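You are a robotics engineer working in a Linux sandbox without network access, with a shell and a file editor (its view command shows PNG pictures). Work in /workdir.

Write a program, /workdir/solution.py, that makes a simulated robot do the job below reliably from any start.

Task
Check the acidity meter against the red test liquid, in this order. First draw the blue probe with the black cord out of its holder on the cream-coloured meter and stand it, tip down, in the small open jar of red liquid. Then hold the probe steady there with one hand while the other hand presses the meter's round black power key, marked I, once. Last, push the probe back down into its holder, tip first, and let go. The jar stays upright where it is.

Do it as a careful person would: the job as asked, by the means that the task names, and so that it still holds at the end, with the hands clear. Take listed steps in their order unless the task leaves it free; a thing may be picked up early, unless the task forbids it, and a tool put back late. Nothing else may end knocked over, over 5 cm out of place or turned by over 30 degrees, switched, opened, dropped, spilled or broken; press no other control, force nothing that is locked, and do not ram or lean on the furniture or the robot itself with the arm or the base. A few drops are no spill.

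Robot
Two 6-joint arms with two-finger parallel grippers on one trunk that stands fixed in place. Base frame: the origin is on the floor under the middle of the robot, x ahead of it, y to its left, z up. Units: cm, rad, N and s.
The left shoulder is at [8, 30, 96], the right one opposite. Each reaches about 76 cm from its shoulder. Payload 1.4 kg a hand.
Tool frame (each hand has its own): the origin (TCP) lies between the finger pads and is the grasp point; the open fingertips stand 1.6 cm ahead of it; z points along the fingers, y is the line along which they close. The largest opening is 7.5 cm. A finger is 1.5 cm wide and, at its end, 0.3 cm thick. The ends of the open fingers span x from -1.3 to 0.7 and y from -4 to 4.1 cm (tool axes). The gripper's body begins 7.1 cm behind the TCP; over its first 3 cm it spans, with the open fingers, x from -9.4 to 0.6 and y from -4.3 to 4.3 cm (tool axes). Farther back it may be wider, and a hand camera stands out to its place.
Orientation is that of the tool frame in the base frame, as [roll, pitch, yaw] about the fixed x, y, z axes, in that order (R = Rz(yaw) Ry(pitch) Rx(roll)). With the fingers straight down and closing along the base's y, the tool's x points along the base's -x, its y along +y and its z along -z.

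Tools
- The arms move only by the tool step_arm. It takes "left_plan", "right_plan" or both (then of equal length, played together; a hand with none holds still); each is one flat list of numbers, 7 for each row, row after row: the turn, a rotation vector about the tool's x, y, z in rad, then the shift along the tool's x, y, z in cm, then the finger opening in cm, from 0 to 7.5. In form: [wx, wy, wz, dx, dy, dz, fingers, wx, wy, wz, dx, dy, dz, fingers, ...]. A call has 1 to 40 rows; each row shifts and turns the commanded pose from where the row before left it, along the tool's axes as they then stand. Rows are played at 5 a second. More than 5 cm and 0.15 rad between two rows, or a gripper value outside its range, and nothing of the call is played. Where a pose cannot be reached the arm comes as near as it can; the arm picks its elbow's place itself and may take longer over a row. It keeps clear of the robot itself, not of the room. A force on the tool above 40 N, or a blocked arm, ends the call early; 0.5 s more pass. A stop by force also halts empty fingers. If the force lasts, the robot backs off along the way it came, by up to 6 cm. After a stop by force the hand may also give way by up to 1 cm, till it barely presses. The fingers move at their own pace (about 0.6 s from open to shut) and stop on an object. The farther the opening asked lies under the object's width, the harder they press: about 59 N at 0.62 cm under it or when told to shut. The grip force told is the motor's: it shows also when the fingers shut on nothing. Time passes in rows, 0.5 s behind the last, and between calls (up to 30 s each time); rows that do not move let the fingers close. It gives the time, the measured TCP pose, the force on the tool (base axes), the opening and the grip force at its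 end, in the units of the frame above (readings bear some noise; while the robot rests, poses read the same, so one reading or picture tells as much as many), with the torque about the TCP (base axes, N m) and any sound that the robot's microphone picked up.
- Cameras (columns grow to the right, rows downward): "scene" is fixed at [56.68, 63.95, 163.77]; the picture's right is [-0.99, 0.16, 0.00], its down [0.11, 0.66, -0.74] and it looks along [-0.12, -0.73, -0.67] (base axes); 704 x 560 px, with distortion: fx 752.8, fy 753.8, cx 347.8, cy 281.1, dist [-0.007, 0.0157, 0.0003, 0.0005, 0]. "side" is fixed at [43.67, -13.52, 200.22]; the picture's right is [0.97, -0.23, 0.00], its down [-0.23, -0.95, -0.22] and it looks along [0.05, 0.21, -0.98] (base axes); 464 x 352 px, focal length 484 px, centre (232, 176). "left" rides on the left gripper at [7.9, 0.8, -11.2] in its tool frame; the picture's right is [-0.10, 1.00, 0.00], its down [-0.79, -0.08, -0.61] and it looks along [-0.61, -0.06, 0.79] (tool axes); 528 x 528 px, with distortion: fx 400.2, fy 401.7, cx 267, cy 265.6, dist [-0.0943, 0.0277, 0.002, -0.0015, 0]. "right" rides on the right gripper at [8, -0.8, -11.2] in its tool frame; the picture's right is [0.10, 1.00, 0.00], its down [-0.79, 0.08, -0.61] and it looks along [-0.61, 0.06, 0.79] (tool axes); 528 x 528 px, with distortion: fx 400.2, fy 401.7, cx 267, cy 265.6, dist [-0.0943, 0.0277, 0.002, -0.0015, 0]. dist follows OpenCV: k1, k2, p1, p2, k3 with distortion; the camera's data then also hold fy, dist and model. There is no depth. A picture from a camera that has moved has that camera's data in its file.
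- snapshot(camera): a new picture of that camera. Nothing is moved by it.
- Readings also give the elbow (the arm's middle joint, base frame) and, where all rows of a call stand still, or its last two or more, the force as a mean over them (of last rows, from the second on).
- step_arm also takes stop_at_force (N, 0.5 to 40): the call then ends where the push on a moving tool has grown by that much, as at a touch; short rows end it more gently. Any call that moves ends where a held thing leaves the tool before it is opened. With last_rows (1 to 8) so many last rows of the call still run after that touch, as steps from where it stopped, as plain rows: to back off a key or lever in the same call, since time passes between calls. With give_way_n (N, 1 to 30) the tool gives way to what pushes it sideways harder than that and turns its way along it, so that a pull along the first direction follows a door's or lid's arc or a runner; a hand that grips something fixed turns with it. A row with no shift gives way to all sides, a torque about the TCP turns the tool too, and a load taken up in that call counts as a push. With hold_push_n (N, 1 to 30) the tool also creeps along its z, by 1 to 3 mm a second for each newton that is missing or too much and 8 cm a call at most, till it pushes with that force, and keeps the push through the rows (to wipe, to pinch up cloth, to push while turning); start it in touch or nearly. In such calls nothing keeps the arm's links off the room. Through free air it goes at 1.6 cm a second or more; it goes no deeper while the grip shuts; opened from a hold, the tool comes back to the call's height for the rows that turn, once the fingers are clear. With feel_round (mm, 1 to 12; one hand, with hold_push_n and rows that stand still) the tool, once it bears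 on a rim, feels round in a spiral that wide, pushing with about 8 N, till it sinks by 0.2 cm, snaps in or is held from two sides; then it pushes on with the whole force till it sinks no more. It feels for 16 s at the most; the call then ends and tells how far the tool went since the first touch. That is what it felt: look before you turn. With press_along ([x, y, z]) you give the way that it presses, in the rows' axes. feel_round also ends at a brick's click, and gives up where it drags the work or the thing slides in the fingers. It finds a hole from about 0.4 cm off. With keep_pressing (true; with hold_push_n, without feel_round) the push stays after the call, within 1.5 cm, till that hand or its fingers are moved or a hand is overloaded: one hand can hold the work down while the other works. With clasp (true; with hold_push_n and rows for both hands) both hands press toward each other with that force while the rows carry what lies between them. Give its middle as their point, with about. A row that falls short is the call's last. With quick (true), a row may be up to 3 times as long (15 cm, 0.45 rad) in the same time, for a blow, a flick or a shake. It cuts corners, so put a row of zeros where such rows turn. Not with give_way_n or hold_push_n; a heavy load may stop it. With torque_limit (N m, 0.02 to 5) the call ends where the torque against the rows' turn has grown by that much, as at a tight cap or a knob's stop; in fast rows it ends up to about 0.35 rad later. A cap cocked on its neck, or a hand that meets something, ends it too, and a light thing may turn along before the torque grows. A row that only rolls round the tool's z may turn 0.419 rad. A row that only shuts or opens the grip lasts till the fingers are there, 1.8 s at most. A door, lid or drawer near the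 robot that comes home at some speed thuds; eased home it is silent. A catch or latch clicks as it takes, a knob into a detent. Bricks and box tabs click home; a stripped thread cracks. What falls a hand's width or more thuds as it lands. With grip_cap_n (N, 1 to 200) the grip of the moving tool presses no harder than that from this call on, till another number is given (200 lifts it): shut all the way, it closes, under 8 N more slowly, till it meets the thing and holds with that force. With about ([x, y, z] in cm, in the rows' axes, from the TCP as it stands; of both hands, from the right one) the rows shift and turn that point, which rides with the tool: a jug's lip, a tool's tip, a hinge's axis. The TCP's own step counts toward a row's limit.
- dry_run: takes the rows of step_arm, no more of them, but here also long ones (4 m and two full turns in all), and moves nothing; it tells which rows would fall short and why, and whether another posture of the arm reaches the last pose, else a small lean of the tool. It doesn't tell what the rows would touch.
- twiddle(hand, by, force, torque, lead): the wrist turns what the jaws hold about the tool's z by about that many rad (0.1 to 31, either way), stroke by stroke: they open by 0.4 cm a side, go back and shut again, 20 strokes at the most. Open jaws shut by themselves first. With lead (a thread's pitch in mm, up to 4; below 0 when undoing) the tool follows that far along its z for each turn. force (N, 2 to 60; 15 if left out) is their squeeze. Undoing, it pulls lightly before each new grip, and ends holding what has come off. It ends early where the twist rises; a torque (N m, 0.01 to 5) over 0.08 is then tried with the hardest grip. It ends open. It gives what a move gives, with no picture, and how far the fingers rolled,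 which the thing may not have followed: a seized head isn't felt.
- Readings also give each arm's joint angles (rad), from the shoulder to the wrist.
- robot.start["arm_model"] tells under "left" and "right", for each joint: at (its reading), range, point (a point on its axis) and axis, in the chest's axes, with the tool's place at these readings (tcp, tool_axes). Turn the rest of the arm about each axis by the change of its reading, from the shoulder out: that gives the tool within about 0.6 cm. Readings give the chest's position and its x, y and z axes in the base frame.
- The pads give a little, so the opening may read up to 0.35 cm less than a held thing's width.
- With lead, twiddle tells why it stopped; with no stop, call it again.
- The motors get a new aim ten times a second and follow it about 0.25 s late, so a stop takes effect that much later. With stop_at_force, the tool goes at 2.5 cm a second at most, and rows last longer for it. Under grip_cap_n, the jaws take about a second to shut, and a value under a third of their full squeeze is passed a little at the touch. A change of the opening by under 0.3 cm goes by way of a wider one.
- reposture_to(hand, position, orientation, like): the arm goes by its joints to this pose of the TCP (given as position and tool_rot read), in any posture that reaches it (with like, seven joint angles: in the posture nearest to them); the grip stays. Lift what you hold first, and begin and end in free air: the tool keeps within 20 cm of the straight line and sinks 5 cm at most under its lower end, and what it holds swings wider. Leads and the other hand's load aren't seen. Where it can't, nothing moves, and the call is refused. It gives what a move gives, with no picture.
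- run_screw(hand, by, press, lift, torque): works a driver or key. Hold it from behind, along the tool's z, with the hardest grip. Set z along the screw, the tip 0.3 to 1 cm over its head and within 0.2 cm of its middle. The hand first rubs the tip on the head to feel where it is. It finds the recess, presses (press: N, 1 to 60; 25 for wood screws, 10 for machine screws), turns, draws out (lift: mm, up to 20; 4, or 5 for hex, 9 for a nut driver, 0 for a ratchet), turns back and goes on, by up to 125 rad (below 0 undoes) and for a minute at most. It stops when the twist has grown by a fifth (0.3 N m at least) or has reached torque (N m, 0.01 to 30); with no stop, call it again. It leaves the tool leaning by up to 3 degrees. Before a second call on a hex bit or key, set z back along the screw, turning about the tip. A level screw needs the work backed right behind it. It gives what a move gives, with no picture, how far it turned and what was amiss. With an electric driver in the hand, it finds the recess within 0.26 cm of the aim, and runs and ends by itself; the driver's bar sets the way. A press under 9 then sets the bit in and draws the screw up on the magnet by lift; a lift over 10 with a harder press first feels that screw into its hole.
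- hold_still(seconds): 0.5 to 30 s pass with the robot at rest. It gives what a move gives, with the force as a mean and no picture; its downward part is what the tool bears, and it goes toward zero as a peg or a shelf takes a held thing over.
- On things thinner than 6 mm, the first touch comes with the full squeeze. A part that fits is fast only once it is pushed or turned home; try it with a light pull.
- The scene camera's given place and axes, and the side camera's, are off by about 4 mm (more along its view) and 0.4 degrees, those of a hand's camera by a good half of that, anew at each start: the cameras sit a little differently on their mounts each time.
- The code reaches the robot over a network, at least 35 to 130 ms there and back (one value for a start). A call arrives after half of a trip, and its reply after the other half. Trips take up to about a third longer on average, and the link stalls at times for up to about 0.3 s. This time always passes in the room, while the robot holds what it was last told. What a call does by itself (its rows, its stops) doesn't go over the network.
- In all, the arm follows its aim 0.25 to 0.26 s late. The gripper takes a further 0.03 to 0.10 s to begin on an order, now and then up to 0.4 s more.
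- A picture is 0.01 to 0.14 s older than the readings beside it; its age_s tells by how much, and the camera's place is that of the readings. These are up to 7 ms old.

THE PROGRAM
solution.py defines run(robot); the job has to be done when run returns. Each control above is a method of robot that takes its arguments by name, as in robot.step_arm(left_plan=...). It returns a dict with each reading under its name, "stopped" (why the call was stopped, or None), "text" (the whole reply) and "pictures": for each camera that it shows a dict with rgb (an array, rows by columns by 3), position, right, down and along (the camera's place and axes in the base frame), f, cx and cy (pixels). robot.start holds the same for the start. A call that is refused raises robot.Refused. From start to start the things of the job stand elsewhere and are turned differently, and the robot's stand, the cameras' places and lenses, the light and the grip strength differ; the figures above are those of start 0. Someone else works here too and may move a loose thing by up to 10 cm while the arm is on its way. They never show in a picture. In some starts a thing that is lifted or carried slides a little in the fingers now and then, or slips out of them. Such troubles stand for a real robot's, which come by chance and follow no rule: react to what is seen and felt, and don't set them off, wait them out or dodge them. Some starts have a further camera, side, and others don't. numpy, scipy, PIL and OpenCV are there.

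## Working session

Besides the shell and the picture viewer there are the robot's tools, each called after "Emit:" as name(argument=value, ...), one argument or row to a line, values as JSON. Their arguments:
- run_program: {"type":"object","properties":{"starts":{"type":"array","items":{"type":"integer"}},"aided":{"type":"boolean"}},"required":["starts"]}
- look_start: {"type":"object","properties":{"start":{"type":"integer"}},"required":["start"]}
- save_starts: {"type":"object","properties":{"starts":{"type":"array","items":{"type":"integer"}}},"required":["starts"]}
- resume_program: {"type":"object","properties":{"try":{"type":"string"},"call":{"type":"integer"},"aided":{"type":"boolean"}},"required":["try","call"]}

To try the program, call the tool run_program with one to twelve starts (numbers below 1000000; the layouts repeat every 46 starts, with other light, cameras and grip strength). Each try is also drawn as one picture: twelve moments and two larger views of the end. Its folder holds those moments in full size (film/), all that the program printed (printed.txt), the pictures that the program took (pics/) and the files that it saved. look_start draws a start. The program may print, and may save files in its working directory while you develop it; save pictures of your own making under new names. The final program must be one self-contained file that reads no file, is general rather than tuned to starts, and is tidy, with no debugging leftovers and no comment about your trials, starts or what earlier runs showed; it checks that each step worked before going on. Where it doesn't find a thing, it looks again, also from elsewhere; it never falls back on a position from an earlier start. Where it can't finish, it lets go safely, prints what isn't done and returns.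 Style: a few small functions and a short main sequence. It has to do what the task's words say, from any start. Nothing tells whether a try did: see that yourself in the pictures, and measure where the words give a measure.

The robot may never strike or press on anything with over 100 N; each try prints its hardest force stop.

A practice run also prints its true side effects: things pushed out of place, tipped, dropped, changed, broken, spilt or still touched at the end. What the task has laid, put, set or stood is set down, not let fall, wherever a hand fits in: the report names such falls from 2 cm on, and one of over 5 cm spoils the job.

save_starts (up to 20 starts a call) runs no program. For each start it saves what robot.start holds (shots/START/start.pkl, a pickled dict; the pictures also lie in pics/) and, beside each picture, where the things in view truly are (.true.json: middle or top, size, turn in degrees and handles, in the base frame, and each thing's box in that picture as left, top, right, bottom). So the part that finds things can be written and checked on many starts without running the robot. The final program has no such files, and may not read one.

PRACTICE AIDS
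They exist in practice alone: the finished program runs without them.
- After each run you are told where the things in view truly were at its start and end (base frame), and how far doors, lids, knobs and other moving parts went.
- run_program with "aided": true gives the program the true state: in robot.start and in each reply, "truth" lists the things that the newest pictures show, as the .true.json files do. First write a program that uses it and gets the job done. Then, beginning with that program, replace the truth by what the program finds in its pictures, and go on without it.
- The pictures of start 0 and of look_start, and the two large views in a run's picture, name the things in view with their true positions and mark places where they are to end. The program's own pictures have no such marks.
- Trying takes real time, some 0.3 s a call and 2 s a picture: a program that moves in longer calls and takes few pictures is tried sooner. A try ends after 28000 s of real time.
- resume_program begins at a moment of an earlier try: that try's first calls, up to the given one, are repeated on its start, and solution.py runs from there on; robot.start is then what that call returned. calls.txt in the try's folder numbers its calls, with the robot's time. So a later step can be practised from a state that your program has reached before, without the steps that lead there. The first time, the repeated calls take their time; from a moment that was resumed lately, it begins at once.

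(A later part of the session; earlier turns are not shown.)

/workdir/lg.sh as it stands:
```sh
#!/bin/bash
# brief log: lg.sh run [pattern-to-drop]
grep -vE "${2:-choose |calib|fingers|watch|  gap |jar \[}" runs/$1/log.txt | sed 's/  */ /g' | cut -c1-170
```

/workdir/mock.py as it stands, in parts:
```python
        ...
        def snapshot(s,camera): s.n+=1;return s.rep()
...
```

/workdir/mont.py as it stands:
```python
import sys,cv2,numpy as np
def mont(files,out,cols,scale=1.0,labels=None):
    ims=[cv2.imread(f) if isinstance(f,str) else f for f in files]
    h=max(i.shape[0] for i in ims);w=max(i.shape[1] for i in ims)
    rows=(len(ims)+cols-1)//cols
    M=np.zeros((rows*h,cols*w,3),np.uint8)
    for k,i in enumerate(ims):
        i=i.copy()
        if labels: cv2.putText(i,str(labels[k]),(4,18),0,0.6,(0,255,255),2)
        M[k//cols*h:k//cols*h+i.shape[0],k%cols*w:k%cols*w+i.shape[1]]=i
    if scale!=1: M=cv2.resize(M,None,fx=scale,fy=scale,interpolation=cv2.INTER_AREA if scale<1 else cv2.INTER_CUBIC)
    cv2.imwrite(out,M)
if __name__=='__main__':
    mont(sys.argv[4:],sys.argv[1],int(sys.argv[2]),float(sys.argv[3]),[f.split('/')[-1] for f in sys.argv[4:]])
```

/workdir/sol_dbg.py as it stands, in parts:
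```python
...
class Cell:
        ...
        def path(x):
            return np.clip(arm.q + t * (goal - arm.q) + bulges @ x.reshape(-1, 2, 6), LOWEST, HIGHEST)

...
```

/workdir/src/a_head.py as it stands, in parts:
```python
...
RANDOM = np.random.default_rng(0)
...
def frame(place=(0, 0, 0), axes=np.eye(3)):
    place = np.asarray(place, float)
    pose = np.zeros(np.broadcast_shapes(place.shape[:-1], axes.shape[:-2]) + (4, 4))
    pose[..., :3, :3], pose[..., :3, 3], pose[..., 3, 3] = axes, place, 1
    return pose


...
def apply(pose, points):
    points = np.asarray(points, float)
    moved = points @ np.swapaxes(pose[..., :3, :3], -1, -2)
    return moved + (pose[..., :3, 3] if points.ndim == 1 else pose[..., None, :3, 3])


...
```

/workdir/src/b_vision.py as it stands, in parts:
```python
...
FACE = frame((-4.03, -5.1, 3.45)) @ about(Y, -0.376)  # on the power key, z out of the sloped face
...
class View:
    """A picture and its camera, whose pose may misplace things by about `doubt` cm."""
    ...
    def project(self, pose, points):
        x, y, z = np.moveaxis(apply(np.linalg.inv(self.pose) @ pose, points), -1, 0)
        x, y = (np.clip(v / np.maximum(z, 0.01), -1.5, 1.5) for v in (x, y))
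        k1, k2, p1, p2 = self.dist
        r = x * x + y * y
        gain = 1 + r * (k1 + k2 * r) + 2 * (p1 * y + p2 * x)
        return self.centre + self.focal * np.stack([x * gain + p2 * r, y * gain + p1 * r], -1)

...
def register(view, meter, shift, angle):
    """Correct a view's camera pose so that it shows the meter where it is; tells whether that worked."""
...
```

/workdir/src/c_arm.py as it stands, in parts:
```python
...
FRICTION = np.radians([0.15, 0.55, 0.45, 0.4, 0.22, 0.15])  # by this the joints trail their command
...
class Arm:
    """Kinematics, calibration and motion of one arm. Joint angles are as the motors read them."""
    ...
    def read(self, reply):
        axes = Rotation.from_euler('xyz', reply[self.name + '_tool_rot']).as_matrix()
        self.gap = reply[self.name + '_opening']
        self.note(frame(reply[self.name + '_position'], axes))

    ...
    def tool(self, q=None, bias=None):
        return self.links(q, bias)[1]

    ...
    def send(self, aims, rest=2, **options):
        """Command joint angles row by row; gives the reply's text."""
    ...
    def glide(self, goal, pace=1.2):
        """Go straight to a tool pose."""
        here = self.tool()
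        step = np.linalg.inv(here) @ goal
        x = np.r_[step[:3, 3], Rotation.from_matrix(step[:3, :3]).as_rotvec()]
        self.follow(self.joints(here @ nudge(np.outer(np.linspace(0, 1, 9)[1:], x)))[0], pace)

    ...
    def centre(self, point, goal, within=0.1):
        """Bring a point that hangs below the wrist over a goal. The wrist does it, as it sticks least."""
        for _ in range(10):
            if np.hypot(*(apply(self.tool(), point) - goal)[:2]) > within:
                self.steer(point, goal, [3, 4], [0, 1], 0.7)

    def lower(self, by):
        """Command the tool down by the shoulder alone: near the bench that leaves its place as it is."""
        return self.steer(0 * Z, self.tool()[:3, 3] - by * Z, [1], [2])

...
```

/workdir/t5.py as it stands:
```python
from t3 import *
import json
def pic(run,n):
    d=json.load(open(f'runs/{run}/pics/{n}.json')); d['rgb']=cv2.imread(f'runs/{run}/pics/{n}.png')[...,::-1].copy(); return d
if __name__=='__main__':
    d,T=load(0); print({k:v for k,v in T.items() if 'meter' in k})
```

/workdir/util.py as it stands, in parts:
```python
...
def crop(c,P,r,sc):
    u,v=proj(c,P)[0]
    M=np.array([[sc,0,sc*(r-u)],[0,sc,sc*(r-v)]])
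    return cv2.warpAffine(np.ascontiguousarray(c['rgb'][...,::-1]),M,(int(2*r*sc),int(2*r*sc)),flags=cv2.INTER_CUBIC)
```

Emit:
resume_program(
  try="011_start0",
  call=72,
  aided=true,
)

```text
start 0: the program ran to its end; ended at 161 s after 32 calls; force stops 0; side effects: probe is still touched; picture: runs/012_start0/film.png
truly, at the start (base frame, cm): meter probe middle [68.5, -2.4, 98.5], turned -90.0 degrees; red buffer jar middle [52.9, 13.9, 93.7], turned -135.0 degrees; meter power key middle [64.5, -7.5, 93.4], slid to -0.0 (shut 0.0, open 0.2); probe holder top [68.5, -2.4, 90.9], turned -90.0 degrees; tube clamp lever middle [37.4, -58.5, 101.0], turned to -0.0 degrees (shut 0.0, open 70.0); yellow screw cap middle [47.0, 40.0, 97.1], turned -90.0 degrees; red screw cap middle [42.0, 19.0, 90.7], turned -90.0 degrees; tube connector middle [34.7, -57.9, 90.7], turned -52.0 degrees; yellow buffer jar middle [47.0, 40.0, 93.7], turned -90.0 degrees; white screw cap middle [45.0, 50.0, 97.1], turned -90.0 degrees; sample jar middle [45.0, 50.0, 93.7], turned -90.0 degrees; peristaltic pump middle [46.4, -62.0, 98.2], turned -73.0 degrees; feed tube middle [32.4, -72.0, 94.7]; green test lead middle [53.6, -46.7, 109.5]; thumb nut middle [59.5, 30.0, 93.3], turned -90.0 degrees; flow cell middle [40.1, -69.7, 114.3], turned -90.0 degrees
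truly, at the end (base frame, cm): meter probe middle [53.2, 13.5, 97.9], turned -94.0 degrees; red buffer jar middle [52.9, 13.9, 93.7], turned -135.0 degrees; meter power key middle [64.6, -7.4, 93.4], slid to -0.0 (shut 0.0, open 0.2); probe holder top [68.6, -2.4, 90.9], turned -90.0 degrees; calibration key middle [64.5, -12.4, 93.4], slid to -0.0 (shut 0.0, open 0.2); acidity meter middle [68.5, -8.0, 94.0], turned -90.0 degrees; thumb nut middle [59.5, 22.0, 93.3], turned -90.0 degrees; red screw cap middle [42.0, 19.0, 90.7], turned -90.0 degrees; probe cord middle [68.1, 10.2, 93.7]; stained titanium electrode middle [61.6, 26.0, 92.2], turned -90.0 degrees; thumb nut middle [67.5, 22.0, 93.3], turned -90.0 degrees; cell window frame middle [63.5, 26.0, 92.4], turned -90.0 degrees; thumb nut middle [59.5, 30.0, 93.3], turned -90.0 degrees; spare cell block middle [63.5, 26.0, 91.9], turned -90.0 degrees; dial middle [80.0, 5.5, 94.8], turned to 0.0 degrees (shut 0.0, open 355.0); current supply cord middle [80.9, -18.6, 91.0]
truly, parts that move: meter power key slides from 0 (shut) to 2 (open) mm: -0 at the start, -0 to 1.3 on the way, -0 at the end; tube clamp lever turns from 0 (shut) to 70 (open) degrees: -0 at the start, -0 to -0 on the way, -0 at the end; current knob turns from 0 (shut) to 270 (open) degrees: 0 at the start, 0 to 0 on the way, 0 at the end; calibration key slides from 0 (shut) to 2 (open) mm: -0 at the start, -0 to -0 on the way, -0 at the end; dial turns from 0 (shut) to 355 (open) degrees: 0 at the start, 0 to 0 on the way, 0 at the end; supply power switch turns from -12 (shut) to 12 (open) degrees: -12 at the start, -12 to -12 on the way, -12 at the end
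start ['time_s: 146.0', 'heard: click']
  key [0.13]
0 [63.37, -7.32, 95.53] [-2.9, -1.6, 3.6] ['time_s: 147.5']
  key [0.13]
-0.3 [63.4, -7.28, 95.53] [-1.9, -0.3, 3.8] ['time_s: 149.0']
  key [0.13]
-0.3 [63.49, -7.22, 95.55] [-0.5, 0.2, 4.2] ['time_s: 150.6']
  key [0.13]
-0.3 [63.51, -7.18, 95.54] [-0.9, -0.5, 3.9] ['time_s: 152.1']
  key [0.13]
0 [63.52, -7.18, 95.54] [-1.1, -0.2, 3.7] ['time_s: 153.5']
  key [0.13]
1 [63.49, -7.19, 95.62] [-5.5, -2.9, -0.4] ['time_s: 155.0']
  key [0.09]
1 [63.2, -7.35, 95.67] [-6.3, -3.9, 0.2] ['time_s: 156.5']
  key [-0.0]
1 [63.18, -7.39, 96.21] [-4.4, -2.6, -1.5] ['time_s: 158.1']
  key [-0.0]
1 [63.21, -7.35, 97.11] [-3.7, -2.8, -1.9] ['time_s: 159.5']
  key [-0.0]
1 [63.18, -7.34, 97.8] [-4.3, -2.5, -2.2] ['time_s: 161.0']
  key [-0.0]
```

```bash
cd /workdir; ls runs/012_start0/pics | grep png | tr '\n' ' '; python - <<'E'
import cv2,glob,os
from mont import mont
import numpy as np
from t5 import *
ims=[];lab=[]
for f in sorted(glob.glob('runs/012_start0/pics/*scene.png')):
    n=os.path.basename(f)[:-4]
    p=pic('012_start0',n); ims.append(crop(p,(67,-9,95),36,4));lab.append(n)
mont(ims,'m.png',6,1,lab)
E
```

```text
091_scene.png 092_right.png 094_scene.png 095_right.png 097_scene.png 098_right.png 100_scene.png 101_right.png 103_scene.png 104_right.png 106_scene.png 107_right.png 109_scene.png 110_right.png 112_scene.png 113_right.png 115_scene.png 116_right.png 118_scene.png 119_right.png 121_scene.png 122_right.png 
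```

View /workdir/m.png

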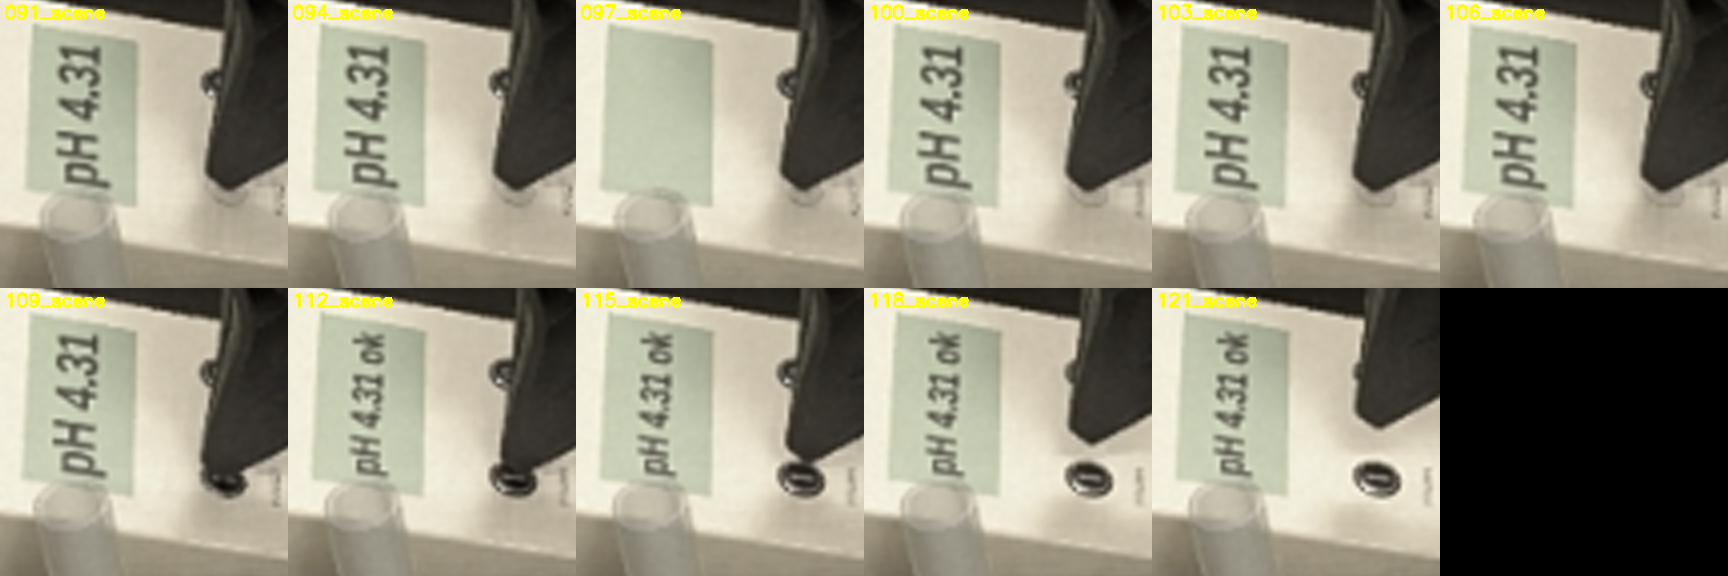

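```bash
cd /workdir; cat > solution.py <<'E'
import numpy as np, cv2
def run(robot):
    print('start', [l for l in robot.start['text'].split('\n') if not l.startswith(('left','right','chest'))])
    for k in range(24):
        robot.snapshot(camera='scene')
        r=robot.hold_still(seconds=0.6)
        print(r['time_s'],[l for l in r['text'].split('\n') if 'heard' in l],end=' ')
E
python - <<'E'
import cv2,glob,os
from mont import mont
import numpy as np
from t5 import *
ims=[];lab=[]
for f in sorted(glob.glob('runs/011_start0/pics/*side.png'))[-12:]:
    n=os.path.basename(f)[:-4]
    p=pic('011_start0',n); ims.append(crop(p,(69,-9,95),24,3));lab.append(n[:3])
mont(ims,'m.png',12,1,lab)
E
```

```text
(no output)
```

View /workdir/m.png

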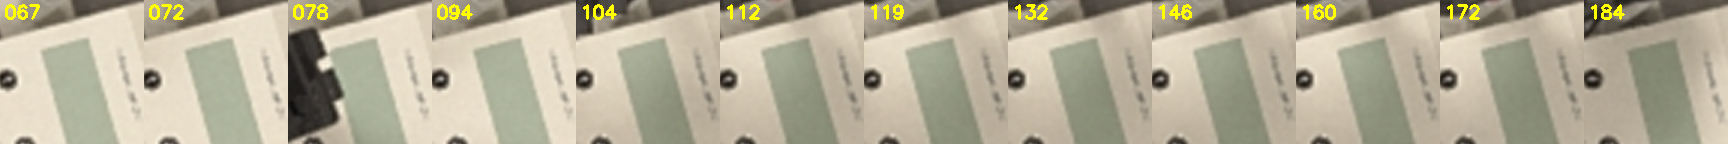

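Emit:
resume_program(
  try="011_start0",
  call=73,
)

```text
start 0: the program ran to its end; ended at 180 s after 48 calls; force stops 0; side effects: probe is still touched; picture: runs/013_start0/film.png
truly, at the start (base frame, cm): meter probe middle [68.5, -2.4, 98.5], turned -90.0 degrees; red buffer jar middle [52.9, 13.9, 93.7], turned -135.0 degrees; meter power key middle [64.5, -7.5, 93.4], slid to -0.0 (shut 0.0, open 0.2); probe holder top [68.5, -2.4, 90.9], turned -90.0 degrees; tube clamp lever middle [37.4, -58.5, 101.0], turned to -0.0 degrees (shut 0.0, open 70.0); yellow screw cap middle [47.0, 40.0, 97.1], turned -90.0 degrees; red screw cap middle [42.0, 19.0, 90.7], turned -90.0 degrees; tube connector middle [34.7, -57.9, 90.7], turned -52.0 degrees; yellow buffer jar middle [47.0, 40.0, 93.7], turned -90.0 degrees; white screw cap middle [45.0, 50.0, 97.1], turned -90.0 degrees; sample jar middle [45.0, 50.0, 93.7], turned -90.0 degrees; peristaltic pump middle [46.4, -62.0, 98.2], turned -73.0 degrees; feed tube middle [32.4, -72.0, 94.7]; green test lead middle [53.6, -46.7, 109.5]; thumb nut middle [59.5, 30.0, 93.3], turned -90.0 degrees; flow cell middle [40.1, -69.7, 114.3], turned -90.0 degrees
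truly, at the end (base frame, cm): meter probe middle [53.2, 13.5, 97.9], turned -94.0 degrees; red buffer jar middle [52.9, 13.9, 93.7], turned -135.0 degrees; meter power key middle [64.5, -7.5, 93.4], slid to -0.0 (shut 0.0, open 0.2); probe holder top [68.5, -2.4, 90.9], turned -90.0 degrees; calibration key middle [64.5, -12.5, 93.4], slid to -0.0 (shut 0.0, open 0.2); acidity meter middle [68.5, -8.0, 94.0], turned -90.0 degrees; thumb nut middle [59.5, 22.0, 93.3], turned -90.0 degrees; red screw cap middle [42.0, 19.0, 90.7], turned -90.0 degrees; probe cord middle [68.1, 10.2, 93.7]; stained titanium electrode middle [61.6, 26.0, 92.2], turned -90.0 degrees; thumb nut middle [67.5, 22.0, 93.3], turned -90.0 degrees; cell window frame middle [63.5, 26.0, 92.4], turned -90.0 degrees; thumb nut middle [59.5, 30.0, 93.3], turned -90.0 degrees; spare cell block middle [63.5, 26.0, 91.9], turned -90.0 degrees; dial middle [80.0, 5.5, 94.8], turned to 0.0 degrees (shut 0.0, open 355.0); current supply cord middle [80.9, -18.6, 91.0]
truly, parts that move: meter power key slides from 0 (shut) to 2 (open) mm: -0 at the start, -0 to 1.3 on the way, -0 at the end; tube clamp lever turns from 0 (shut) to 70 (open) degrees: -0 at the start, -0 to -0 on the way, -0 at the end; calibration key slides from 0 (shut) to 2 (open) mm: -0 at the start, -0 to -0 on the way, -0 at the end; dial turns from 0 (shut) to 355 (open) degrees: 0 at the start, 0 to 0 on the way, 0 at the end
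start ['time_s: 150.4']
151.6 [] 152.8 [] 154.1 [] 155.3 [] 156.5 [] 157.8 [] 159.0 [] 160.2 [] 161.4 [] 162.7 [] 163.9 [] 165.1 [] 166.3 [] 167.6 [] 168.8 [] 170.1 [] 171.3 [] 172.5 [] 173.8 [] 175.0 [] 176.2 [] 177.4 [] 178.7 [] 179.9 []
```

```bash
cd /workdir; python - <<'E'
import cv2,glob,os
from mont import mont
import numpy as np
from t5 import *
ims=[];lab=[]
for f in sorted(glob.glob('runs/013_start0/pics/*scene.png')):
    n=os.path.basename(f)[:-4]
    p=pic('013_start0',n); ims.append(crop(p,(67,-9,95),36,2));lab.append(n[:3])
mont(ims,'m.png',12,1,lab)
E
```

```text
(no output)
```

View /workdir/m.png

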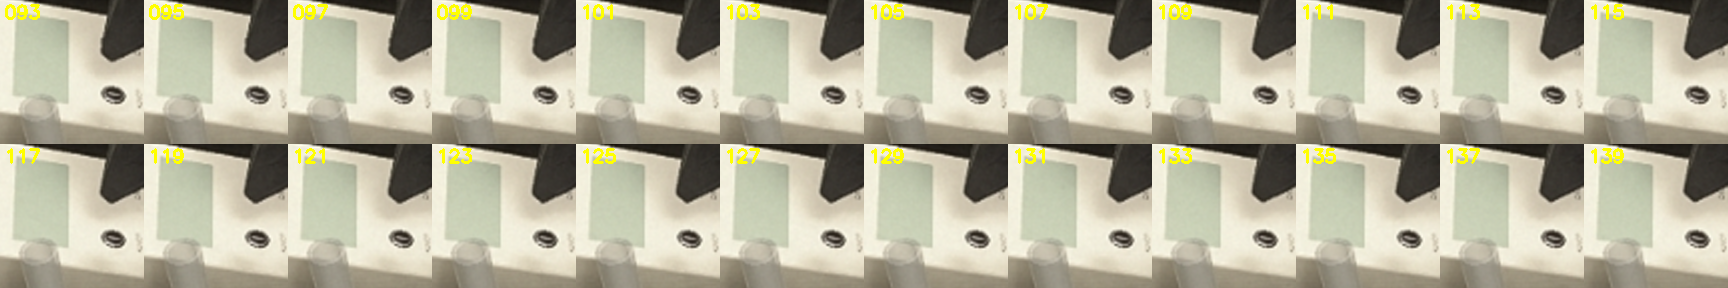

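```bash
cd /workdir
cat src/a_head.py src/b_vision.py src/c_arm.py > solution.py; cat >> solution.py <<'E'

def run(robot):
    arm=Arm.__new__(Arm); arm.robot,arm.name,arm.side=robot,'right',-1
    arm.base=np.array([6,-30,96.]);arm.bias=np.zeros(9);arm.opening=0;arm.held=None
    arm.read(robot.start); arm.aim=arm.q+np.radians([.2,1.5,-.4,.7,.2,0]); arm.sent=arm.tool(arm.aim)
    M=frame((68.5,-2.4,90)); v=View(robot.snapshot(camera='scene')['pictures']['scene'],.5); register(v,M,1.2,.016)
    grid=np.stack(np.meshgrid(np.linspace(3.4,6.1,30),np.linspace(-6,1,70),0),-1)[:,:,0]
    px=v.project(M@FACE,grid).astype('f4')
    def lit():
        for k in range(3):
            l=cv2.remap(View(robot.snapshot(camera='scene')['pictures']['scene'],0).tones['light'],px,None,cv2.INTER_LINEAR)
            if np.mean(l<.75*np.median(l))>.04: return 1
            robot.hold_still(seconds=.5)
        return 0
    key=apply(arm.tool(),(.5,0,1.7)); end=np.array((.5,0,1.7)); home=arm.tool()
    def up(kind):
        j=np.eye(6)[1]/62
        if kind=='slow': return arm.lower(-6)
        if kind=='fast': return arm.send([arm.aim-j*3.5,arm.aim-j*7])
    state=1
    for n in range(20):
        kind=('slow','fast')[n%2]
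        t=up(kind); a=lit()
        arm.glide(frame(2*Z)@home); arm.centre(end,key+RANDOM.uniform(-.25,.25,3))
        for k in range(16):
            c='click' in arm.lower(.4)
            if c or (arm.aim-arm.q)[1]>5*FRICTION[1]: break
        b=lit()
        print(kind,'release','FLIP' if a!=state else 'ok','click' in t,'| press',c,k,'ok' if b!=a else 'NOFLIP',np.degrees(arm.aim-arm.q)[1].round(1)); state=b
E
```

```text
(no output)
```

Emit:
resume_program(
  try="011_start0",
  call=72,
)

```text
start 0: the program ran to its end; ended at 597 s after 377 calls; force stops 0; side effects: ph meter is still touched; meter power is still touched; probe is still touched; picture: runs/014_start0/film.png
truly, at the start (base frame, cm): meter probe middle [68.5, -2.4, 98.5], turned -90.0 degrees; red buffer jar middle [52.9, 13.9, 93.7], turned -135.0 degrees; meter power key middle [64.5, -7.5, 93.4], slid to -0.0 (shut 0.0, open 0.2); probe holder top [68.5, -2.4, 90.9], turned -90.0 degrees; tube clamp lever middle [37.4, -58.5, 101.0], turned to -0.0 degrees (shut 0.0, open 70.0); yellow screw cap middle [47.0, 40.0, 97.1], turned -90.0 degrees; red screw cap middle [42.0, 19.0, 90.7], turned -90.0 degrees; tube connector middle [34.7, -57.9, 90.7], turned -52.0 degrees; yellow buffer jar middle [47.0, 40.0, 93.7], turned -90.0 degrees; white screw cap middle [45.0, 50.0, 97.1], turned -90.0 degrees; sample jar middle [45.0, 50.0, 93.7], turned -90.0 degrees; peristaltic pump middle [46.4, -62.0, 98.2], turned -73.0 degrees; feed tube middle [32.4, -72.0, 94.7]; green test lead middle [53.6, -46.7, 109.5]; thumb nut middle [59.5, 30.0, 93.3], turned -90.0 degrees; flow cell middle [40.1, -69.7, 114.3], turned -90.0 degrees
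truly, at the end (base frame, cm): meter probe middle [53.2, 13.4, 97.9], turned -94.0 degrees; red buffer jar middle [52.9, 13.9, 93.7], turned -135.0 degrees; meter power key middle [64.6, -7.5, 93.2], slid to 0.12 (shut 0.0, open 0.2); probe holder top [68.5, -2.4, 90.9], turned -90.0 degrees; calibration key middle [64.5, -12.5, 93.4], slid to -0.0 (shut 0.0, open 0.2); acidity meter middle [68.5, -8.0, 94.0], turned -90.0 degrees; thumb nut middle [59.5, 22.0, 93.3], turned -90.0 degrees; red screw cap middle [42.0, 19.0, 90.7], turned -90.0 degrees; probe cord middle [68.1, 10.1, 93.7]; stained titanium electrode middle [61.6, 26.0, 92.2], turned -90.0 degrees; thumb nut middle [67.5, 22.0, 93.3], turned -90.0 degrees; cell window frame middle [63.5, 26.0, 92.4], turned -90.0 degrees; thumb nut middle [59.5, 30.0, 93.3], turned -90.0 degrees; spare cell block middle [63.5, 26.0, 91.9], turned -90.0 degrees; dial middle [80.0, 5.5, 94.8], turned to 0.0 degrees (shut 0.0, open 355.0); current supply cord middle [80.9, -18.6, 91.0]
truly, parts that move: meter power key slides from 0 (shut) to 2 (open) mm: -0 at the start, -0 to 1.3 on the way, 1.2 at the end; tube clamp lever turns from 0 (shut) to 70 (open) degrees: -0 at the start, -0 to -0 on the way, -0 at the end; calibration key slides from 0 (shut) to 2 (open) mm: -0 at the start, -0 to -0 on the way, -0 at the end; dial turns from 0 (shut) to 355 (open) degrees: 0 at the start, 0 to 0 on the way, 0 at the end
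slow release FLIP False | press True 7 ok 1.5
fast release ok False | press True 7 ok 1.4
slow release ok False | press True 4 ok 0.9
fast release ok False | press True 5 ok 1.1
slow release ok False | press True 7 ok 1.1
fast release ok False | press True 4 ok 0.9
slow release ok False | press True 5 ok 1.0
fast release ok False | press True 5 ok 1.2
slow release ok False | press True 5 ok 0.8
fast release ok False | press True 5 ok 1.1
slow release ok False | press True 5 ok 1.0
fast release ok False | press True 5 ok 0.8
slow release FLIP False | press True 5 ok 1.0
fast release ok False | press True 5 NOFLIP 1.2
slow release FLIP False | press True 5 ok 1.0
fast release ok False | press True 5 ok 1.5
slow release ok False | press True 6 ok 1.7
fast release ok False | press True 6 ok 1.8
slow release FLIP False | press True 7 ok 2.0
fast release ok False | press True 6 ok 1.7
```

```bash
cd /workdir; python - <<'E'
s=open('solution.py').read()
s=s.replace("for k in range(3):\n            l=cv2","for k in range(5):\n            l=cv2").replace("robot.hold_still(seconds=.5)","time.sleep(.2)").replace("def run(robot):","import time\ndef run(robot):")
s=s[:s.index("    state=1\n")]+'''    j=np.eye(6)[1]/62
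    up('fast'); state=lit(); out={}
    for n in range(72):
        kind=('step','slam','mid')[n%3]
        arm.glide(frame(2*Z)@home); arm.centre(end,key+RANDOM.uniform(-.3,.3,3))
        gap=apply(arm.tool(),end)[2]-key[2]; lag=(arm.aim-arm.q)[1]*62
        depth=gap+2.2-lag
        if kind=='step':
            for k in range(16):
                c='click' in arm.lower(.4)
                if c or (arm.aim-arm.q)[1]>5*FRICTION[1]: break
            up('fast')
        else:
            d=np.linspace(0,depth,3 if kind=='slam' else int(depth/.6)+2)[1:]
            c='click' in arm.send(arm.aim+np.outer(np.r_[d,depth,depth,depth-3.5,depth-7.5],j))
        b=lit()
        out[kind]=out.get(kind,'')+('.' if c and b!=state else 'D' if c else 'n' if b==state else 's'); state=b
    print(out)
'''
open('solution.py','w').write(s)
E
```

```text
(no output)
```

Emit:
resume_program(
  try="011_start0",
  call=72,
)

```text
start 0: the program ran to its end; ended at 1039 s after 722 calls; force stops 0; side effects: probe is still touched; picture: runs/015_start0/film.png
truly, at the start (base frame, cm): meter probe middle [68.5, -2.4, 98.5], turned -90.0 degrees; red buffer jar middle [52.9, 13.9, 93.7], turned -135.0 degrees; meter power key middle [64.5, -7.5, 93.4], slid to -0.0 (shut 0.0, open 0.2); probe holder top [68.5, -2.4, 90.9], turned -90.0 degrees; tube clamp lever middle [37.4, -58.5, 101.0], turned to -0.0 degrees (shut 0.0, open 70.0); yellow screw cap middle [47.0, 40.0, 97.1], turned -90.0 degrees; red screw cap middle [42.0, 19.0, 90.7], turned -90.0 degrees; tube connector middle [34.7, -57.9, 90.7], turned -52.0 degrees; yellow buffer jar middle [47.0, 40.0, 93.7], turned -90.0 degrees; white screw cap middle [45.0, 50.0, 97.1], turned -90.0 degrees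; sample jar middle [45.0, 50.0, 93.7], turned -90.0 degrees; peristaltic pump middle [46.4, -62.0, 98.2], turned -73.0 degrees; feed tube middle [32.4, -72.0, 94.7]; green test lead middle [53.6, -46.7, 109.5]; thumb nut middle [59.5, 30.0, 93.3], turned -90.0 degrees; flow cell middle [40.1, -69.7, 114.3], turned -90.0 degrees
truly, at the end (base frame, cm): meter probe middle [53.2, 13.4, 97.9], turned -94.0 degrees; red buffer jar middle [52.9, 13.9, 93.7], turned -135.0 degrees; meter power key middle [64.7, -6.9, 93.4], slid to -0.0 (shut 0.0, open 0.2); probe holder top [68.9, -2.0, 90.9], turned -93.0 degrees; calibration key middle [64.5, -11.9, 93.4], slid to -0.0 (shut 0.0, open 0.2); acidity meter middle [68.7, -7.6, 94.0], turned -93.0 degrees; thumb nut middle [59.5, 22.0, 93.3], turned -90.0 degrees; red screw cap middle [42.0, 19.0, 90.7], turned -90.0 degrees; probe cord middle [68.2, 10.1, 93.7]; stained titanium electrode middle [61.6, 26.0, 92.2], turned -90.0 degrees; thumb nut middle [67.5, 22.0, 93.3], turned -90.0 degrees; cell window frame middle [63.5, 26.0, 92.4], turned -90.0 degrees; thumb nut middle [59.5, 30.0, 93.3], turned -90.0 degrees; spare cell block middle [63.5, 26.0, 91.9], turned -90.0 degrees; dial middle [80.0, 5.5, 94.8], turned to 0.0 degrees (shut 0.0, open 355.0); current supply cord middle [80.9, -18.6, 91.0]
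truly, parts that move: meter power key slides from 0 (shut) to 2 (open) mm: -0 at the start, -0 to 1.3 on the way, -0 at the end; tube clamp lever turns from 0 (shut) to 70 (open) degrees: -0 at the start, -0 to -0 on the way, -0 at the end; calibration key slides from 0 (shut) to 2 (open) mm: -0 at the start, -0 to -0 on the way, -0 at the end; dial turns from 0 (shut) to 355 (open) degrees: 0 at the start, 0 to 0 on the way, 0 at the end
{'step': '........D..........DD.n.', 'slam': '.DDDDDD.D.D..DDDD.D.DDn.', 'mid': '...D..DD...DD..nDDn.D..n'}
```

```bash
cd /workdir; python - <<'E'
s=open('solution.py').read()
s=s[:s.index("    up('fast'); state=lit()")]
s=s.replace("            l=cv2.remap(View(robot.snapshot(camera='scene')['pictures']['scene'],0)","            r=robot.snapshot(camera='scene'); K.append([t['now'] for t in r['truth'] if 'power key' in t['name']])\n            l=cv2.remap(View(r['pictures']['scene'],0)").replace("    def lit():","    K=[]\n    def lit():")
s+='''    up('fast')
    def rep(c):
        K.clear(); b=lit(); k=sorted(set(round(x[0]*100) for x in K if x))
        return f"{'/'.join(map(str,k))}{'c' if c else ''}{'*' if b else ''}"
    for n in range(6):
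        arm.glide(frame(1.5*Z)@home); arm.centre(end,key); o=[]; after=0
        for k in range(40):
            near=apply(arm.tool(),end)[2]-key[2]<.45
            c='click' in arm.lower(.12 if near else .3)
            if near or c: o.append(rep(c))
            after+=bool(c or after)
            if after>4: break
        o.append('|')
        for k in range(30):
            c='click' in arm.lower(-.2); o.append(rep(c))
            if apply(arm.tool(),end)[2]-key[2]>.4: break
        print(' '.join(o)); up('fast')
'''
open('solution.py','w').write(s)
E
```

```text
(no output)
```

Emit:
resume_program(
  try="011_start0",
  call=72,
  aided=true,
)

```text
start 0: the program ran to its end; ended at 493 s after 566 calls; force stops 0; side effects: probe is still touched; picture: runs/016_start0/film.png
truly, at the start (base frame, cm): meter probe middle [68.5, -2.4, 98.5], turned -90.0 degrees; red buffer jar middle [52.9, 13.9, 93.7], turned -135.0 degrees; meter power key middle [64.5, -7.5, 93.4], slid to -0.0 (shut 0.0, open 0.2); probe holder top [68.5, -2.4, 90.9], turned -90.0 degrees; tube clamp lever middle [37.4, -58.5, 101.0], turned to -0.0 degrees (shut 0.0, open 70.0); yellow screw cap middle [47.0, 40.0, 97.1], turned -90.0 degrees; red screw cap middle [42.0, 19.0, 90.7], turned -90.0 degrees; tube connector middle [34.7, -57.9, 90.7], turned -52.0 degrees; yellow buffer jar middle [47.0, 40.0, 93.7], turned -90.0 degrees; white screw cap middle [45.0, 50.0, 97.1], turned -90.0 degrees; sample jar middle [45.0, 50.0, 93.7], turned -90.0 degrees; peristaltic pump middle [46.4, -62.0, 98.2], turned -73.0 degrees; feed tube middle [32.4, -72.0, 94.7]; green test lead middle [53.6, -46.7, 109.5]; thumb nut middle [59.5, 30.0, 93.3], turned -90.0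 degrees; flow cell middle [40.1, -69.7, 114.3], turned -90.0 degrees
truly, at the end (base frame, cm): meter probe middle [53.2, 13.4, 97.9], turned -94.0 degrees; red buffer jar middle [52.9, 13.9, 93.7], turned -135.0 degrees; meter power key middle [64.6, -7.5, 93.4], slid to -0.0 (shut 0.0, open 0.2); probe holder top [68.6, -2.4, 90.9], turned -90.0 degrees; calibration key middle [64.5, -12.5, 93.4], slid to -0.0 (shut 0.0, open 0.2); acidity meter middle [68.5, -8.0, 94.0], turned -90.0 degrees; thumb nut middle [59.5, 22.0, 93.3], turned -90.0 degrees; red screw cap middle [42.0, 19.0, 90.7], turned -90.0 degrees; probe cord middle [68.1, 10.1, 93.7]; stained titanium electrode middle [61.6, 26.0, 92.2], turned -90.0 degrees; thumb nut middle [67.5, 22.0, 93.3], turned -90.0 degrees; cell window frame middle [63.5, 26.0, 92.4], turned -90.0 degrees; thumb nut middle [59.5, 30.0, 93.3], turned -90.0 degrees; spare cell block middle [63.5, 26.0, 91.9], turned -90.0 degrees; dial middle [80.0, 5.5, 94.8], turned to 0.0 degrees (shut 0.0, open 355.0); stir bar middle [72.0, 13.5, 90.8], turned -30.0 degrees
truly, parts that move: meter power key slides from 0 (shut) to 2 (open) mm: -0 at the start, -0 to 1.3 on the way, -0 at the end; tube clamp lever turns from 0 (shut) to 70 (open) degrees: -0 at the start, -0 to -0 on the way, -0 at the end; calibration key slides from 0 (shut) to 2 (open) mm: -0 at the start, -0 to -0 on the way, -0 at the end; dial turns from 0 (shut) to 355 (open) degrees: 0 at the start, 0 to 0 on the way, 0 at the end
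1* 1* 2* 3* 7c 11 12 13 13 | 13 13 13 8* 8* 8* 6* 8* 7* 6* 4* 0* 0* 0* 0*
2* 2* 3* 6/7c 13 13 13 13 | 13 13 13 11 11 6 4 3 2 0/1 0
1 1 2 3 8c* 12* 13* 13* 13* | 13* 13* 12* 11* 7* 0* 0* 0* 1* 0* 0* 0* 0*
0* 0* 2* 6c 7 8 10* 13* | 13 13* 13* 13* 12* 13 11/12 10 8 5/6 0 0 0 0 0
0 0 0/1 1/2 10c* 11* 12* 13* 13* | 13* 13* 13 13 13 12 10/11 13* 12* 11* 6* 4* 0* 0* 0* 0* 0*
2* 2* 6c 7 8 12/13 13 | 13 13 8 5/6 5 5 4/5 11* 10* 9* 4* 0* 0*
```

```bash
cd /workdir
cp solution.py exp_key.py; python - <<'E'
s=open('solution.py').read()
s=s[:s.index("    up('fast')\n    def rep")]
s+='''    up('fast'); arm.glide(frame(2.5*Z)@home)
    def go(name,step,n=7,rows=2):
        Q=[];P=[]
        for k in range(n):
            old=robot.step_arm; box=[]
            arm.send(arm.aim+np.outer(np.linspace(0,1,rows+1)[1:],np.radians(step)))
            r=robot.hold_still(seconds=.5); Q.append(r['right_joint angles']); P.append(r['right_position'])
        print(name,'dq(mrad)',' '.join(','.join(str(int(round(v))) for v in d) for d in np.diff(Q,axis=0)*1000),' dz',np.diff(np.array(P)[:,2]).round(2))
    go('zero',np.zeros(6)); go('j2 tiny',[0,-.03,0,0,0,0]); go('j2',[0,-.2,0,0,0,0],12); go('j4 tiny',[0,0,0,-.05,0,0]); go('j4',[0,0,0,-.5,0,0],10); go('j4',[0,0,0,.5,0,0],10)
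'''
open('solution.py','w').write(s)
E
```

```text
(no output)
```

Emit:
resume_program(
  try="011_start0",
  call=72,
  aided=true,
)

```text
start 0: the program ran to its end; ended at 279 s after 109 calls; force stops 0; side effects: probe is still touched; picture: runs/017_start0/film.png
truly, at the start (base frame, cm): meter probe middle [68.5, -2.4, 98.5], turned -90.0 degrees; red buffer jar middle [52.9, 13.9, 93.7], turned -135.0 degrees; meter power key middle [64.5, -7.5, 93.4], slid to -0.0 (shut 0.0, open 0.2); probe holder top [68.5, -2.4, 90.9], turned -90.0 degrees; tube clamp lever middle [37.4, -58.5, 101.0], turned to -0.0 degrees (shut 0.0, open 70.0); yellow screw cap middle [47.0, 40.0, 97.1], turned -90.0 degrees; red screw cap middle [42.0, 19.0, 90.7], turned -90.0 degrees; tube connector middle [34.7, -57.9, 90.7], turned -52.0 degrees; yellow buffer jar middle [47.0, 40.0, 93.7], turned -90.0 degrees; white screw cap middle [45.0, 50.0, 97.1], turned -90.0 degrees; sample jar middle [45.0, 50.0, 93.7], turned -90.0 degrees; peristaltic pump middle [46.4, -62.0, 98.2], turned -73.0 degrees; feed tube middle [32.4, -72.0, 94.7]; green test lead middle [53.6, -46.7, 109.5]; thumb nut middle [59.5, 30.0, 93.3], turned -90.0 degrees; flow cell middle [40.1, -69.7, 114.3], turned -90.0 degrees
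truly, at the end (base frame, cm): meter probe middle [53.2, 13.5, 97.9], turned -94.0 degrees; red buffer jar middle [52.9, 13.9, 93.7], turned -135.0 degrees; meter power key middle [64.5, -7.5, 93.4], slid to -0.0 (shut 0.0, open 0.2); probe holder top [68.5, -2.4, 90.9], turned -90.0 degrees; calibration key middle [64.5, -12.5, 93.4], slid to -0.0 (shut 0.0, open 0.2); acidity meter middle [68.5, -8.0, 94.0], turned -90.0 degrees; thumb nut middle [59.5, 22.0, 93.3], turned -90.0 degrees; red screw cap middle [42.0, 19.0, 90.7], turned -90.0 degrees; probe cord middle [68.1, 10.2, 93.7]; stained titanium electrode middle [61.6, 26.0, 92.2], turned -90.0 degrees; thumb nut middle [67.5, 22.0, 93.3], turned -90.0 degrees; cell window frame middle [63.5, 26.0, 92.4], turned -90.0 degrees; thumb nut middle [59.5, 30.0, 93.3], turned -90.0 degrees; spare cell block middle [63.5, 26.0, 91.9], turned -90.0 degrees; dial middle [80.0, 5.5, 94.8], turned to 0.0 degrees (shut 0.0, open 355.0); current supply cord middle [80.9, -18.6, 91.0]
truly, parts that move: meter power key slides from 0 (shut) to 2 (open) mm: -0 at the start, -0 to 1.3 on the way, -0 at the end; tube clamp lever turns from 0 (shut) to 70 (open) degrees: -0 at the start, -0 to -0 on the way, -0 at the end; calibration key slides from 0 (shut) to 2 (open) mm: -0 at the start, -0 to -0 on the way, -0 at the end; dial turns from 0 (shut) to 355 (open) degrees: 0 at the start, 0 to 0 on the way, 0 at the end
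zero dq(mrad) 0,0,0,0,0,0,0 0,0,0,-1,0,0,0 0,0,0,0,0,0,0 0,0,0,0,0,0,0 0,0,0,0,0,0,0 0,0,0,-2,0,0,0  dz [0.01 0.01 0.01 0.   0.01 0.  ]
j2 tiny dq(mrad) 0,1,0,-2,2,0,0 0,0,0,0,0,0,0 0,0,0,0,0,0,0 0,0,0,0,1,0,0 0,0,0,0,-5,0,0 0,0,0,0,0,0,0  dz [-0.01  0.01  0.01  0.    0.07 -0.02]
j2 dq(mrad) 0,0,0,0,0,0,0 1,0,0,-1,3,0,0 0,-1,0,0,-5,0,0 0,0,0,0,2,0,0 0,0,0,-2,5,0,0 -1,0,0,-4,4,0,0 1,0,0,0,-6,0,0 -1,-7,0,4,-1,0,0 0,0,0,0,0,0,0 0,-2,0,-4,8,0,0 1,0,0,-3,4,0,0  dz [ 0.01 -0.01  0.15 -0.01 -0.02  0.1   0.12  0.25  0.05  0.04  0.14]
j4 tiny dq(mrad) 0,-2,0,0,0,0,0 -1,0,0,-5,2,0,0 0,0,0,0,0,0,0 0,0,0,0,0,0,0 0,0,0,0,0,0,0 0,-2,0,0,-2,-2,0  dz [0.04 0.18 0.03 0.02 0.02 0.06]
j4 dq(mrad) 0,0,0,0,0,0,2 0,-1,0,4,-19,0,0 1,-2,0,3,-16,0,-2 -1,0,0,0,-3,0,2 0,0,0,0,-16,-3,-2 0,0,0,-1,-3,0,0 -2,0,0,0,-4,0,0 2,0,0,0,-16,-2,0 0,-2,0,1,-7,0,0  dz [0.04 0.32 0.22 0.03 0.37 0.14 0.08 0.28 0.11]
j4 dq(mrad) 0,0,0,0,12,2,0 0,0,0,-1,16,0,0 -2,0,0,1,0,-2,0 2,0,0,-5,16,0,0 0,0,0,0,10,0,0 0,-2,0,7,-2,0,0 0,0,0,-2,14,0,0 1,0,0,0,14,0,0 -1,-1,0,4,-3,0,0  dz [-0.21 -0.28  0.01 -0.15 -0.15 -0.2  -0.22 -0.23 -0.02]
```

```bash
cd /workdir; python - <<'E'
s=open('exp_key.py').read()
s=s[:s.index("    K=[]\n")]
s+='''    T={}
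    def lit():
        robot.hold_still(seconds=11)
        r=robot.snapshot(camera='scene'); T.update({t['name']:np.array(t['centre']) for t in r['truth']})
        d=(T['meter power key']-(64.5,-7.5,93.4))*(1,1,0)
        l=cv2.remap(View(r['pictures']['scene'],0).tones['light'],v.project(frame(d)@M@FACE,grid).astype('f4'),None,cv2.INTER_LINEAR)
        return np.mean(l<.75*np.median(l))>.04,d
    key0=apply(arm.tool(),(.5,0,1.7)); end=np.array((.5,0,1.7)); home=arm.tool()
    j=np.eye(6)[1]/62; w=np.eye(6)[3]/23
    def go(ds,way=j): return 'click' in arm.send(arm.aim+np.outer(ds,way))
    go([-3.5,-7]); state,d=lit(); out={}
    gap=lambda: apply(arm.tool(),end)[2]-key0[2]-.13
    for n in range(100):
        kind=('step','push2','push3','tap','wrist')[n%5]
        arm.glide(frame(2*Z+d)@home); arm.centre(end,key0+d+RANDOM.uniform(-.2,.2,3))
        c=early=False
        for k in range(20):
            if kind!='step' and gap()<(.8 if kind=='tap' else .3): break
            c=early='click' in arm.lower(.4 if kind=='step' or gap()>1 else .2)
            if c or (arm.aim-arm.q)[1]>5*FRICTION[1]: break
        if c or kind=='step': go([-3.5,-7])
        elif kind=='push2': c=go([2,2,-2,-6])
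        elif kind=='push3': c=go([3,-1,-5])
        elif kind=='wrist': c=go([2,2,-1,-4],w); go([-2,-4])
        else:
            for k in range(14):
                c=go([.6+.3*k,-2.2,-2.2,0])
                if c: break
            go([-3.5,-7])
        b,d=lit()
        ch='.' if c and b!=state else 'D' if c else 'n' if b==state else 's'
        if early and kind!='step': ch={'.':'e','D':'E'}[ch]
        out[kind]=out.get(kind,'')+ch; state=b
    print(out,d)
'''
open('solution.py','w').write(s); open('exp_key2.py','w').write(s)
E
```

```text
(no output)
```

Emit:
resume_program(
  try="011_start0",
  call=72,
  aided=true,
)

```text
start 0: the program crashed; ended at 159 s after 4 calls; force stops 0; side effects: probe is still touched; picture: runs/018_start0/film.png
truly, at the start (base frame, cm): meter probe middle [68.5, -2.4, 98.5], turned -90.0 degrees; red buffer jar middle [52.9, 13.9, 93.7], turned -135.0 degrees; meter power key middle [64.5, -7.5, 93.4], slid to -0.0 (shut 0.0, open 0.2); probe holder top [68.5, -2.4, 90.9], turned -90.0 degrees; tube clamp lever middle [37.4, -58.5, 101.0], turned to -0.0 degrees (shut 0.0, open 70.0); yellow screw cap middle [47.0, 40.0, 97.1], turned -90.0 degrees; red screw cap middle [42.0, 19.0, 90.7], turned -90.0 degrees; tube connector middle [34.7, -57.9, 90.7], turned -52.0 degrees; yellow buffer jar middle [47.0, 40.0, 93.7], turned -90.0 degrees; white screw cap middle [45.0, 50.0, 97.1], turned -90.0 degrees; sample jar middle [45.0, 50.0, 93.7], turned -90.0 degrees; peristaltic pump middle [46.4, -62.0, 98.2], turned -73.0 degrees; feed tube middle [32.4, -72.0, 94.7]; green test lead middle [53.6, -46.7, 109.5]; thumb nut middle [59.5, 30.0, 93.3], turned -90.0 degrees; flow cell middle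 [40.1, -69.7, 114.3], turned -90.0 degrees
truly, at the end (base frame, cm): meter probe middle [53.2, 13.5, 97.9], turned -94.0 degrees; red buffer jar middle [52.9, 13.9, 93.7], turned -135.0 degrees; meter power key middle [64.5, -7.5, 93.4], slid to -0.0 (shut 0.0, open 0.2); probe holder top [68.5, -2.4, 90.9], turned -90.0 degrees; calibration key middle [64.5, -12.5, 93.4], slid to -0.0 (shut 0.0, open 0.2); acidity meter middle [68.5, -8.0, 94.0], turned -90.0 degrees; thumb nut middle [59.5, 22.0, 93.3], turned -90.0 degrees; red screw cap middle [42.0, 19.0, 90.7], turned -90.0 degrees; probe cord middle [68.1, 10.2, 93.7]; stained titanium electrode middle [61.6, 26.0, 92.2], turned -90.0 degrees; thumb nut middle [67.5, 22.0, 93.3], turned -90.0 degrees; cell window frame middle [63.5, 26.0, 92.4], turned -90.0 degrees; thumb nut middle [59.5, 30.0, 93.3], turned -90.0 degrees; spare cell block middle [63.5, 26.0, 91.9], turned -90.0 degrees; dial middle [80.0, 5.5, 94.8], turned to 0.0 degrees (shut 0.0, open 355.0); current supply cord middle [80.9, -18.6, 91.0]
truly, parts that move: meter power key slides from 0 (shut) to 2 (open) mm: -0 at the start, -0 to 1.3 on the way, -0 at the end; tube clamp lever turns from 0 (shut) to 70 (open) degrees: -0 at the start, -0 to -0 on the way, -0 at the end; calibration key slides from 0 (shut) to 2 (open) mm: -0 at the start, -0 to -0 on the way, -0 at the end; dial turns from 0 (shut) to 355 (open) degrees: 0 at the start, 0 to 0 on the way, 0 at the end
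Traceback (most recent call last):
  File "solution.py", line 425, in run
    go([-3.5,-7]); state,d=lit(); out={}
                           ~~~^^
  File "solution.py", line 418, in lit
    r=robot.snapshot(camera='scene'); T.update({t['name']:np.array(t['centre']) for t in r['truth']})
                                                                   ~^^^^^^^^^^
KeyError: 'centre'
```

```bash
cd /workdir; sed -i "s/for t in r\['truth'\]})/for t in r['truth'] if 'centre' in t})/; s/^    T={}/    T={'meter power key':np.array((64.5,-7.5,93.4))}/" solution.py; cp solution.py exp_key2.py
```

```text
(no output)
```

Emit:
resume_program(
  try="011_start0",
  call=72,
  aided=true,
)

```text
start 0: the program crashed; ended at 1712 s after 736 calls; force stops 0; side effects: probe is still touched; picture: runs/019_start0/film.png
truly, at the start (base frame, cm): meter probe middle [68.5, -2.4, 98.5], turned -90.0 degrees; red buffer jar middle [52.9, 13.9, 93.7], turned -135.0 degrees; meter power key middle [64.5, -7.5, 93.4], slid to -0.0 (shut 0.0, open 0.2); probe holder top [68.5, -2.4, 90.9], turned -90.0 degrees; tube clamp lever middle [37.4, -58.5, 101.0], turned to -0.0 degrees (shut 0.0, open 70.0); yellow screw cap middle [47.0, 40.0, 97.1], turned -90.0 degrees; red screw cap middle [42.0, 19.0, 90.7], turned -90.0 degrees; tube connector middle [34.7, -57.9, 90.7], turned -52.0 degrees; yellow buffer jar middle [47.0, 40.0, 93.7], turned -90.0 degrees; white screw cap middle [45.0, 50.0, 97.1], turned -90.0 degrees; sample jar middle [45.0, 50.0, 93.7], turned -90.0 degrees; peristaltic pump middle [46.4, -62.0, 98.2], turned -73.0 degrees; feed tube middle [32.4, -72.0, 94.7]; green test lead middle [53.6, -46.7, 109.5]; thumb nut middle [59.5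, 30.0, 93.3], turned -90.0 degrees; flow cell middle [40.1, -69.7, 114.3], turned -90.0 degrees
truly, at the end (base frame, cm): meter probe middle [53.2, 13.5, 97.9], turned -94.0 degrees; red buffer jar middle [52.9, 13.9, 93.7], turned -135.0 degrees; meter power key middle [64.6, -7.2, 93.4], slid to -0.0 (shut 0.0, open 0.2); probe holder top [68.7, -2.2, 90.9], turned -92.0 degrees; calibration key middle [64.5, -12.2, 93.4], slid to -0.0 (shut 0.0, open 0.2); acidity meter middle [68.6, -7.8, 94.0], turned -92.0 degrees; thumb nut middle [59.5, 22.0, 93.3], turned -90.0 degrees; red screw cap middle [42.0, 19.0, 90.7], turned -90.0 degrees; probe cord middle [68.2, 10.1, 93.7]; stained titanium electrode middle [61.6, 26.0, 92.2], turned -90.0 degrees; thumb nut middle [67.5, 22.0, 93.3], turned -90.0 degrees; cell window frame middle [63.5, 26.0, 92.4], turned -90.0 degrees; thumb nut middle [59.5, 30.0, 93.3], turned -90.0 degrees; spare cell block middle [63.5, 26.0, 91.9], turned -90.0 degrees; dial middle [80.0, 5.5, 94.8], turned to 0.0 degrees (shut 0.0, open 355.0); kitchen timer middle [80.0, 5.5, 91.7], turned -90.0 degrees
truly, parts that move: meter power key slides from 0 (shut) to 2 (open) mm: -0 at the start, -0 to 1.3 on the way, -0 at the end; tube clamp lever turns from 0 (shut) to 70 (open) degrees: -0 at the start, -0 to -0 on the way, -0 at the end; calibration key slides from 0 (shut) to 2 (open) mm: -0 at the start, -0 to -0 on the way, -0 at the end; dial turns from 0 (shut) to 355 (open) degrees: 0 at the start, 0 to 0 on the way, 0 at the end
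Traceback (most recent call last):
  File "solution.py", line 441, in run
    c=go([.6+.3*k,-2.2,-2.2,0])
  File "solution.py", line 424, in go
    def go(ds,way=j): return 'click' in arm.send(arm.aim+np.outer(ds,way))
                                        ~~~~~~~~^^^^^^^^^^^^^^^^^^^^^^^^^^
  File "solution.py", line 347, in send
    reply = self.robot.step_arm(**{self.name + '_plan': np.ravel(rows[k:k + 40]).tolist()}, **options)
Refused: row 2 steps farther than a row can; nothing moved
```

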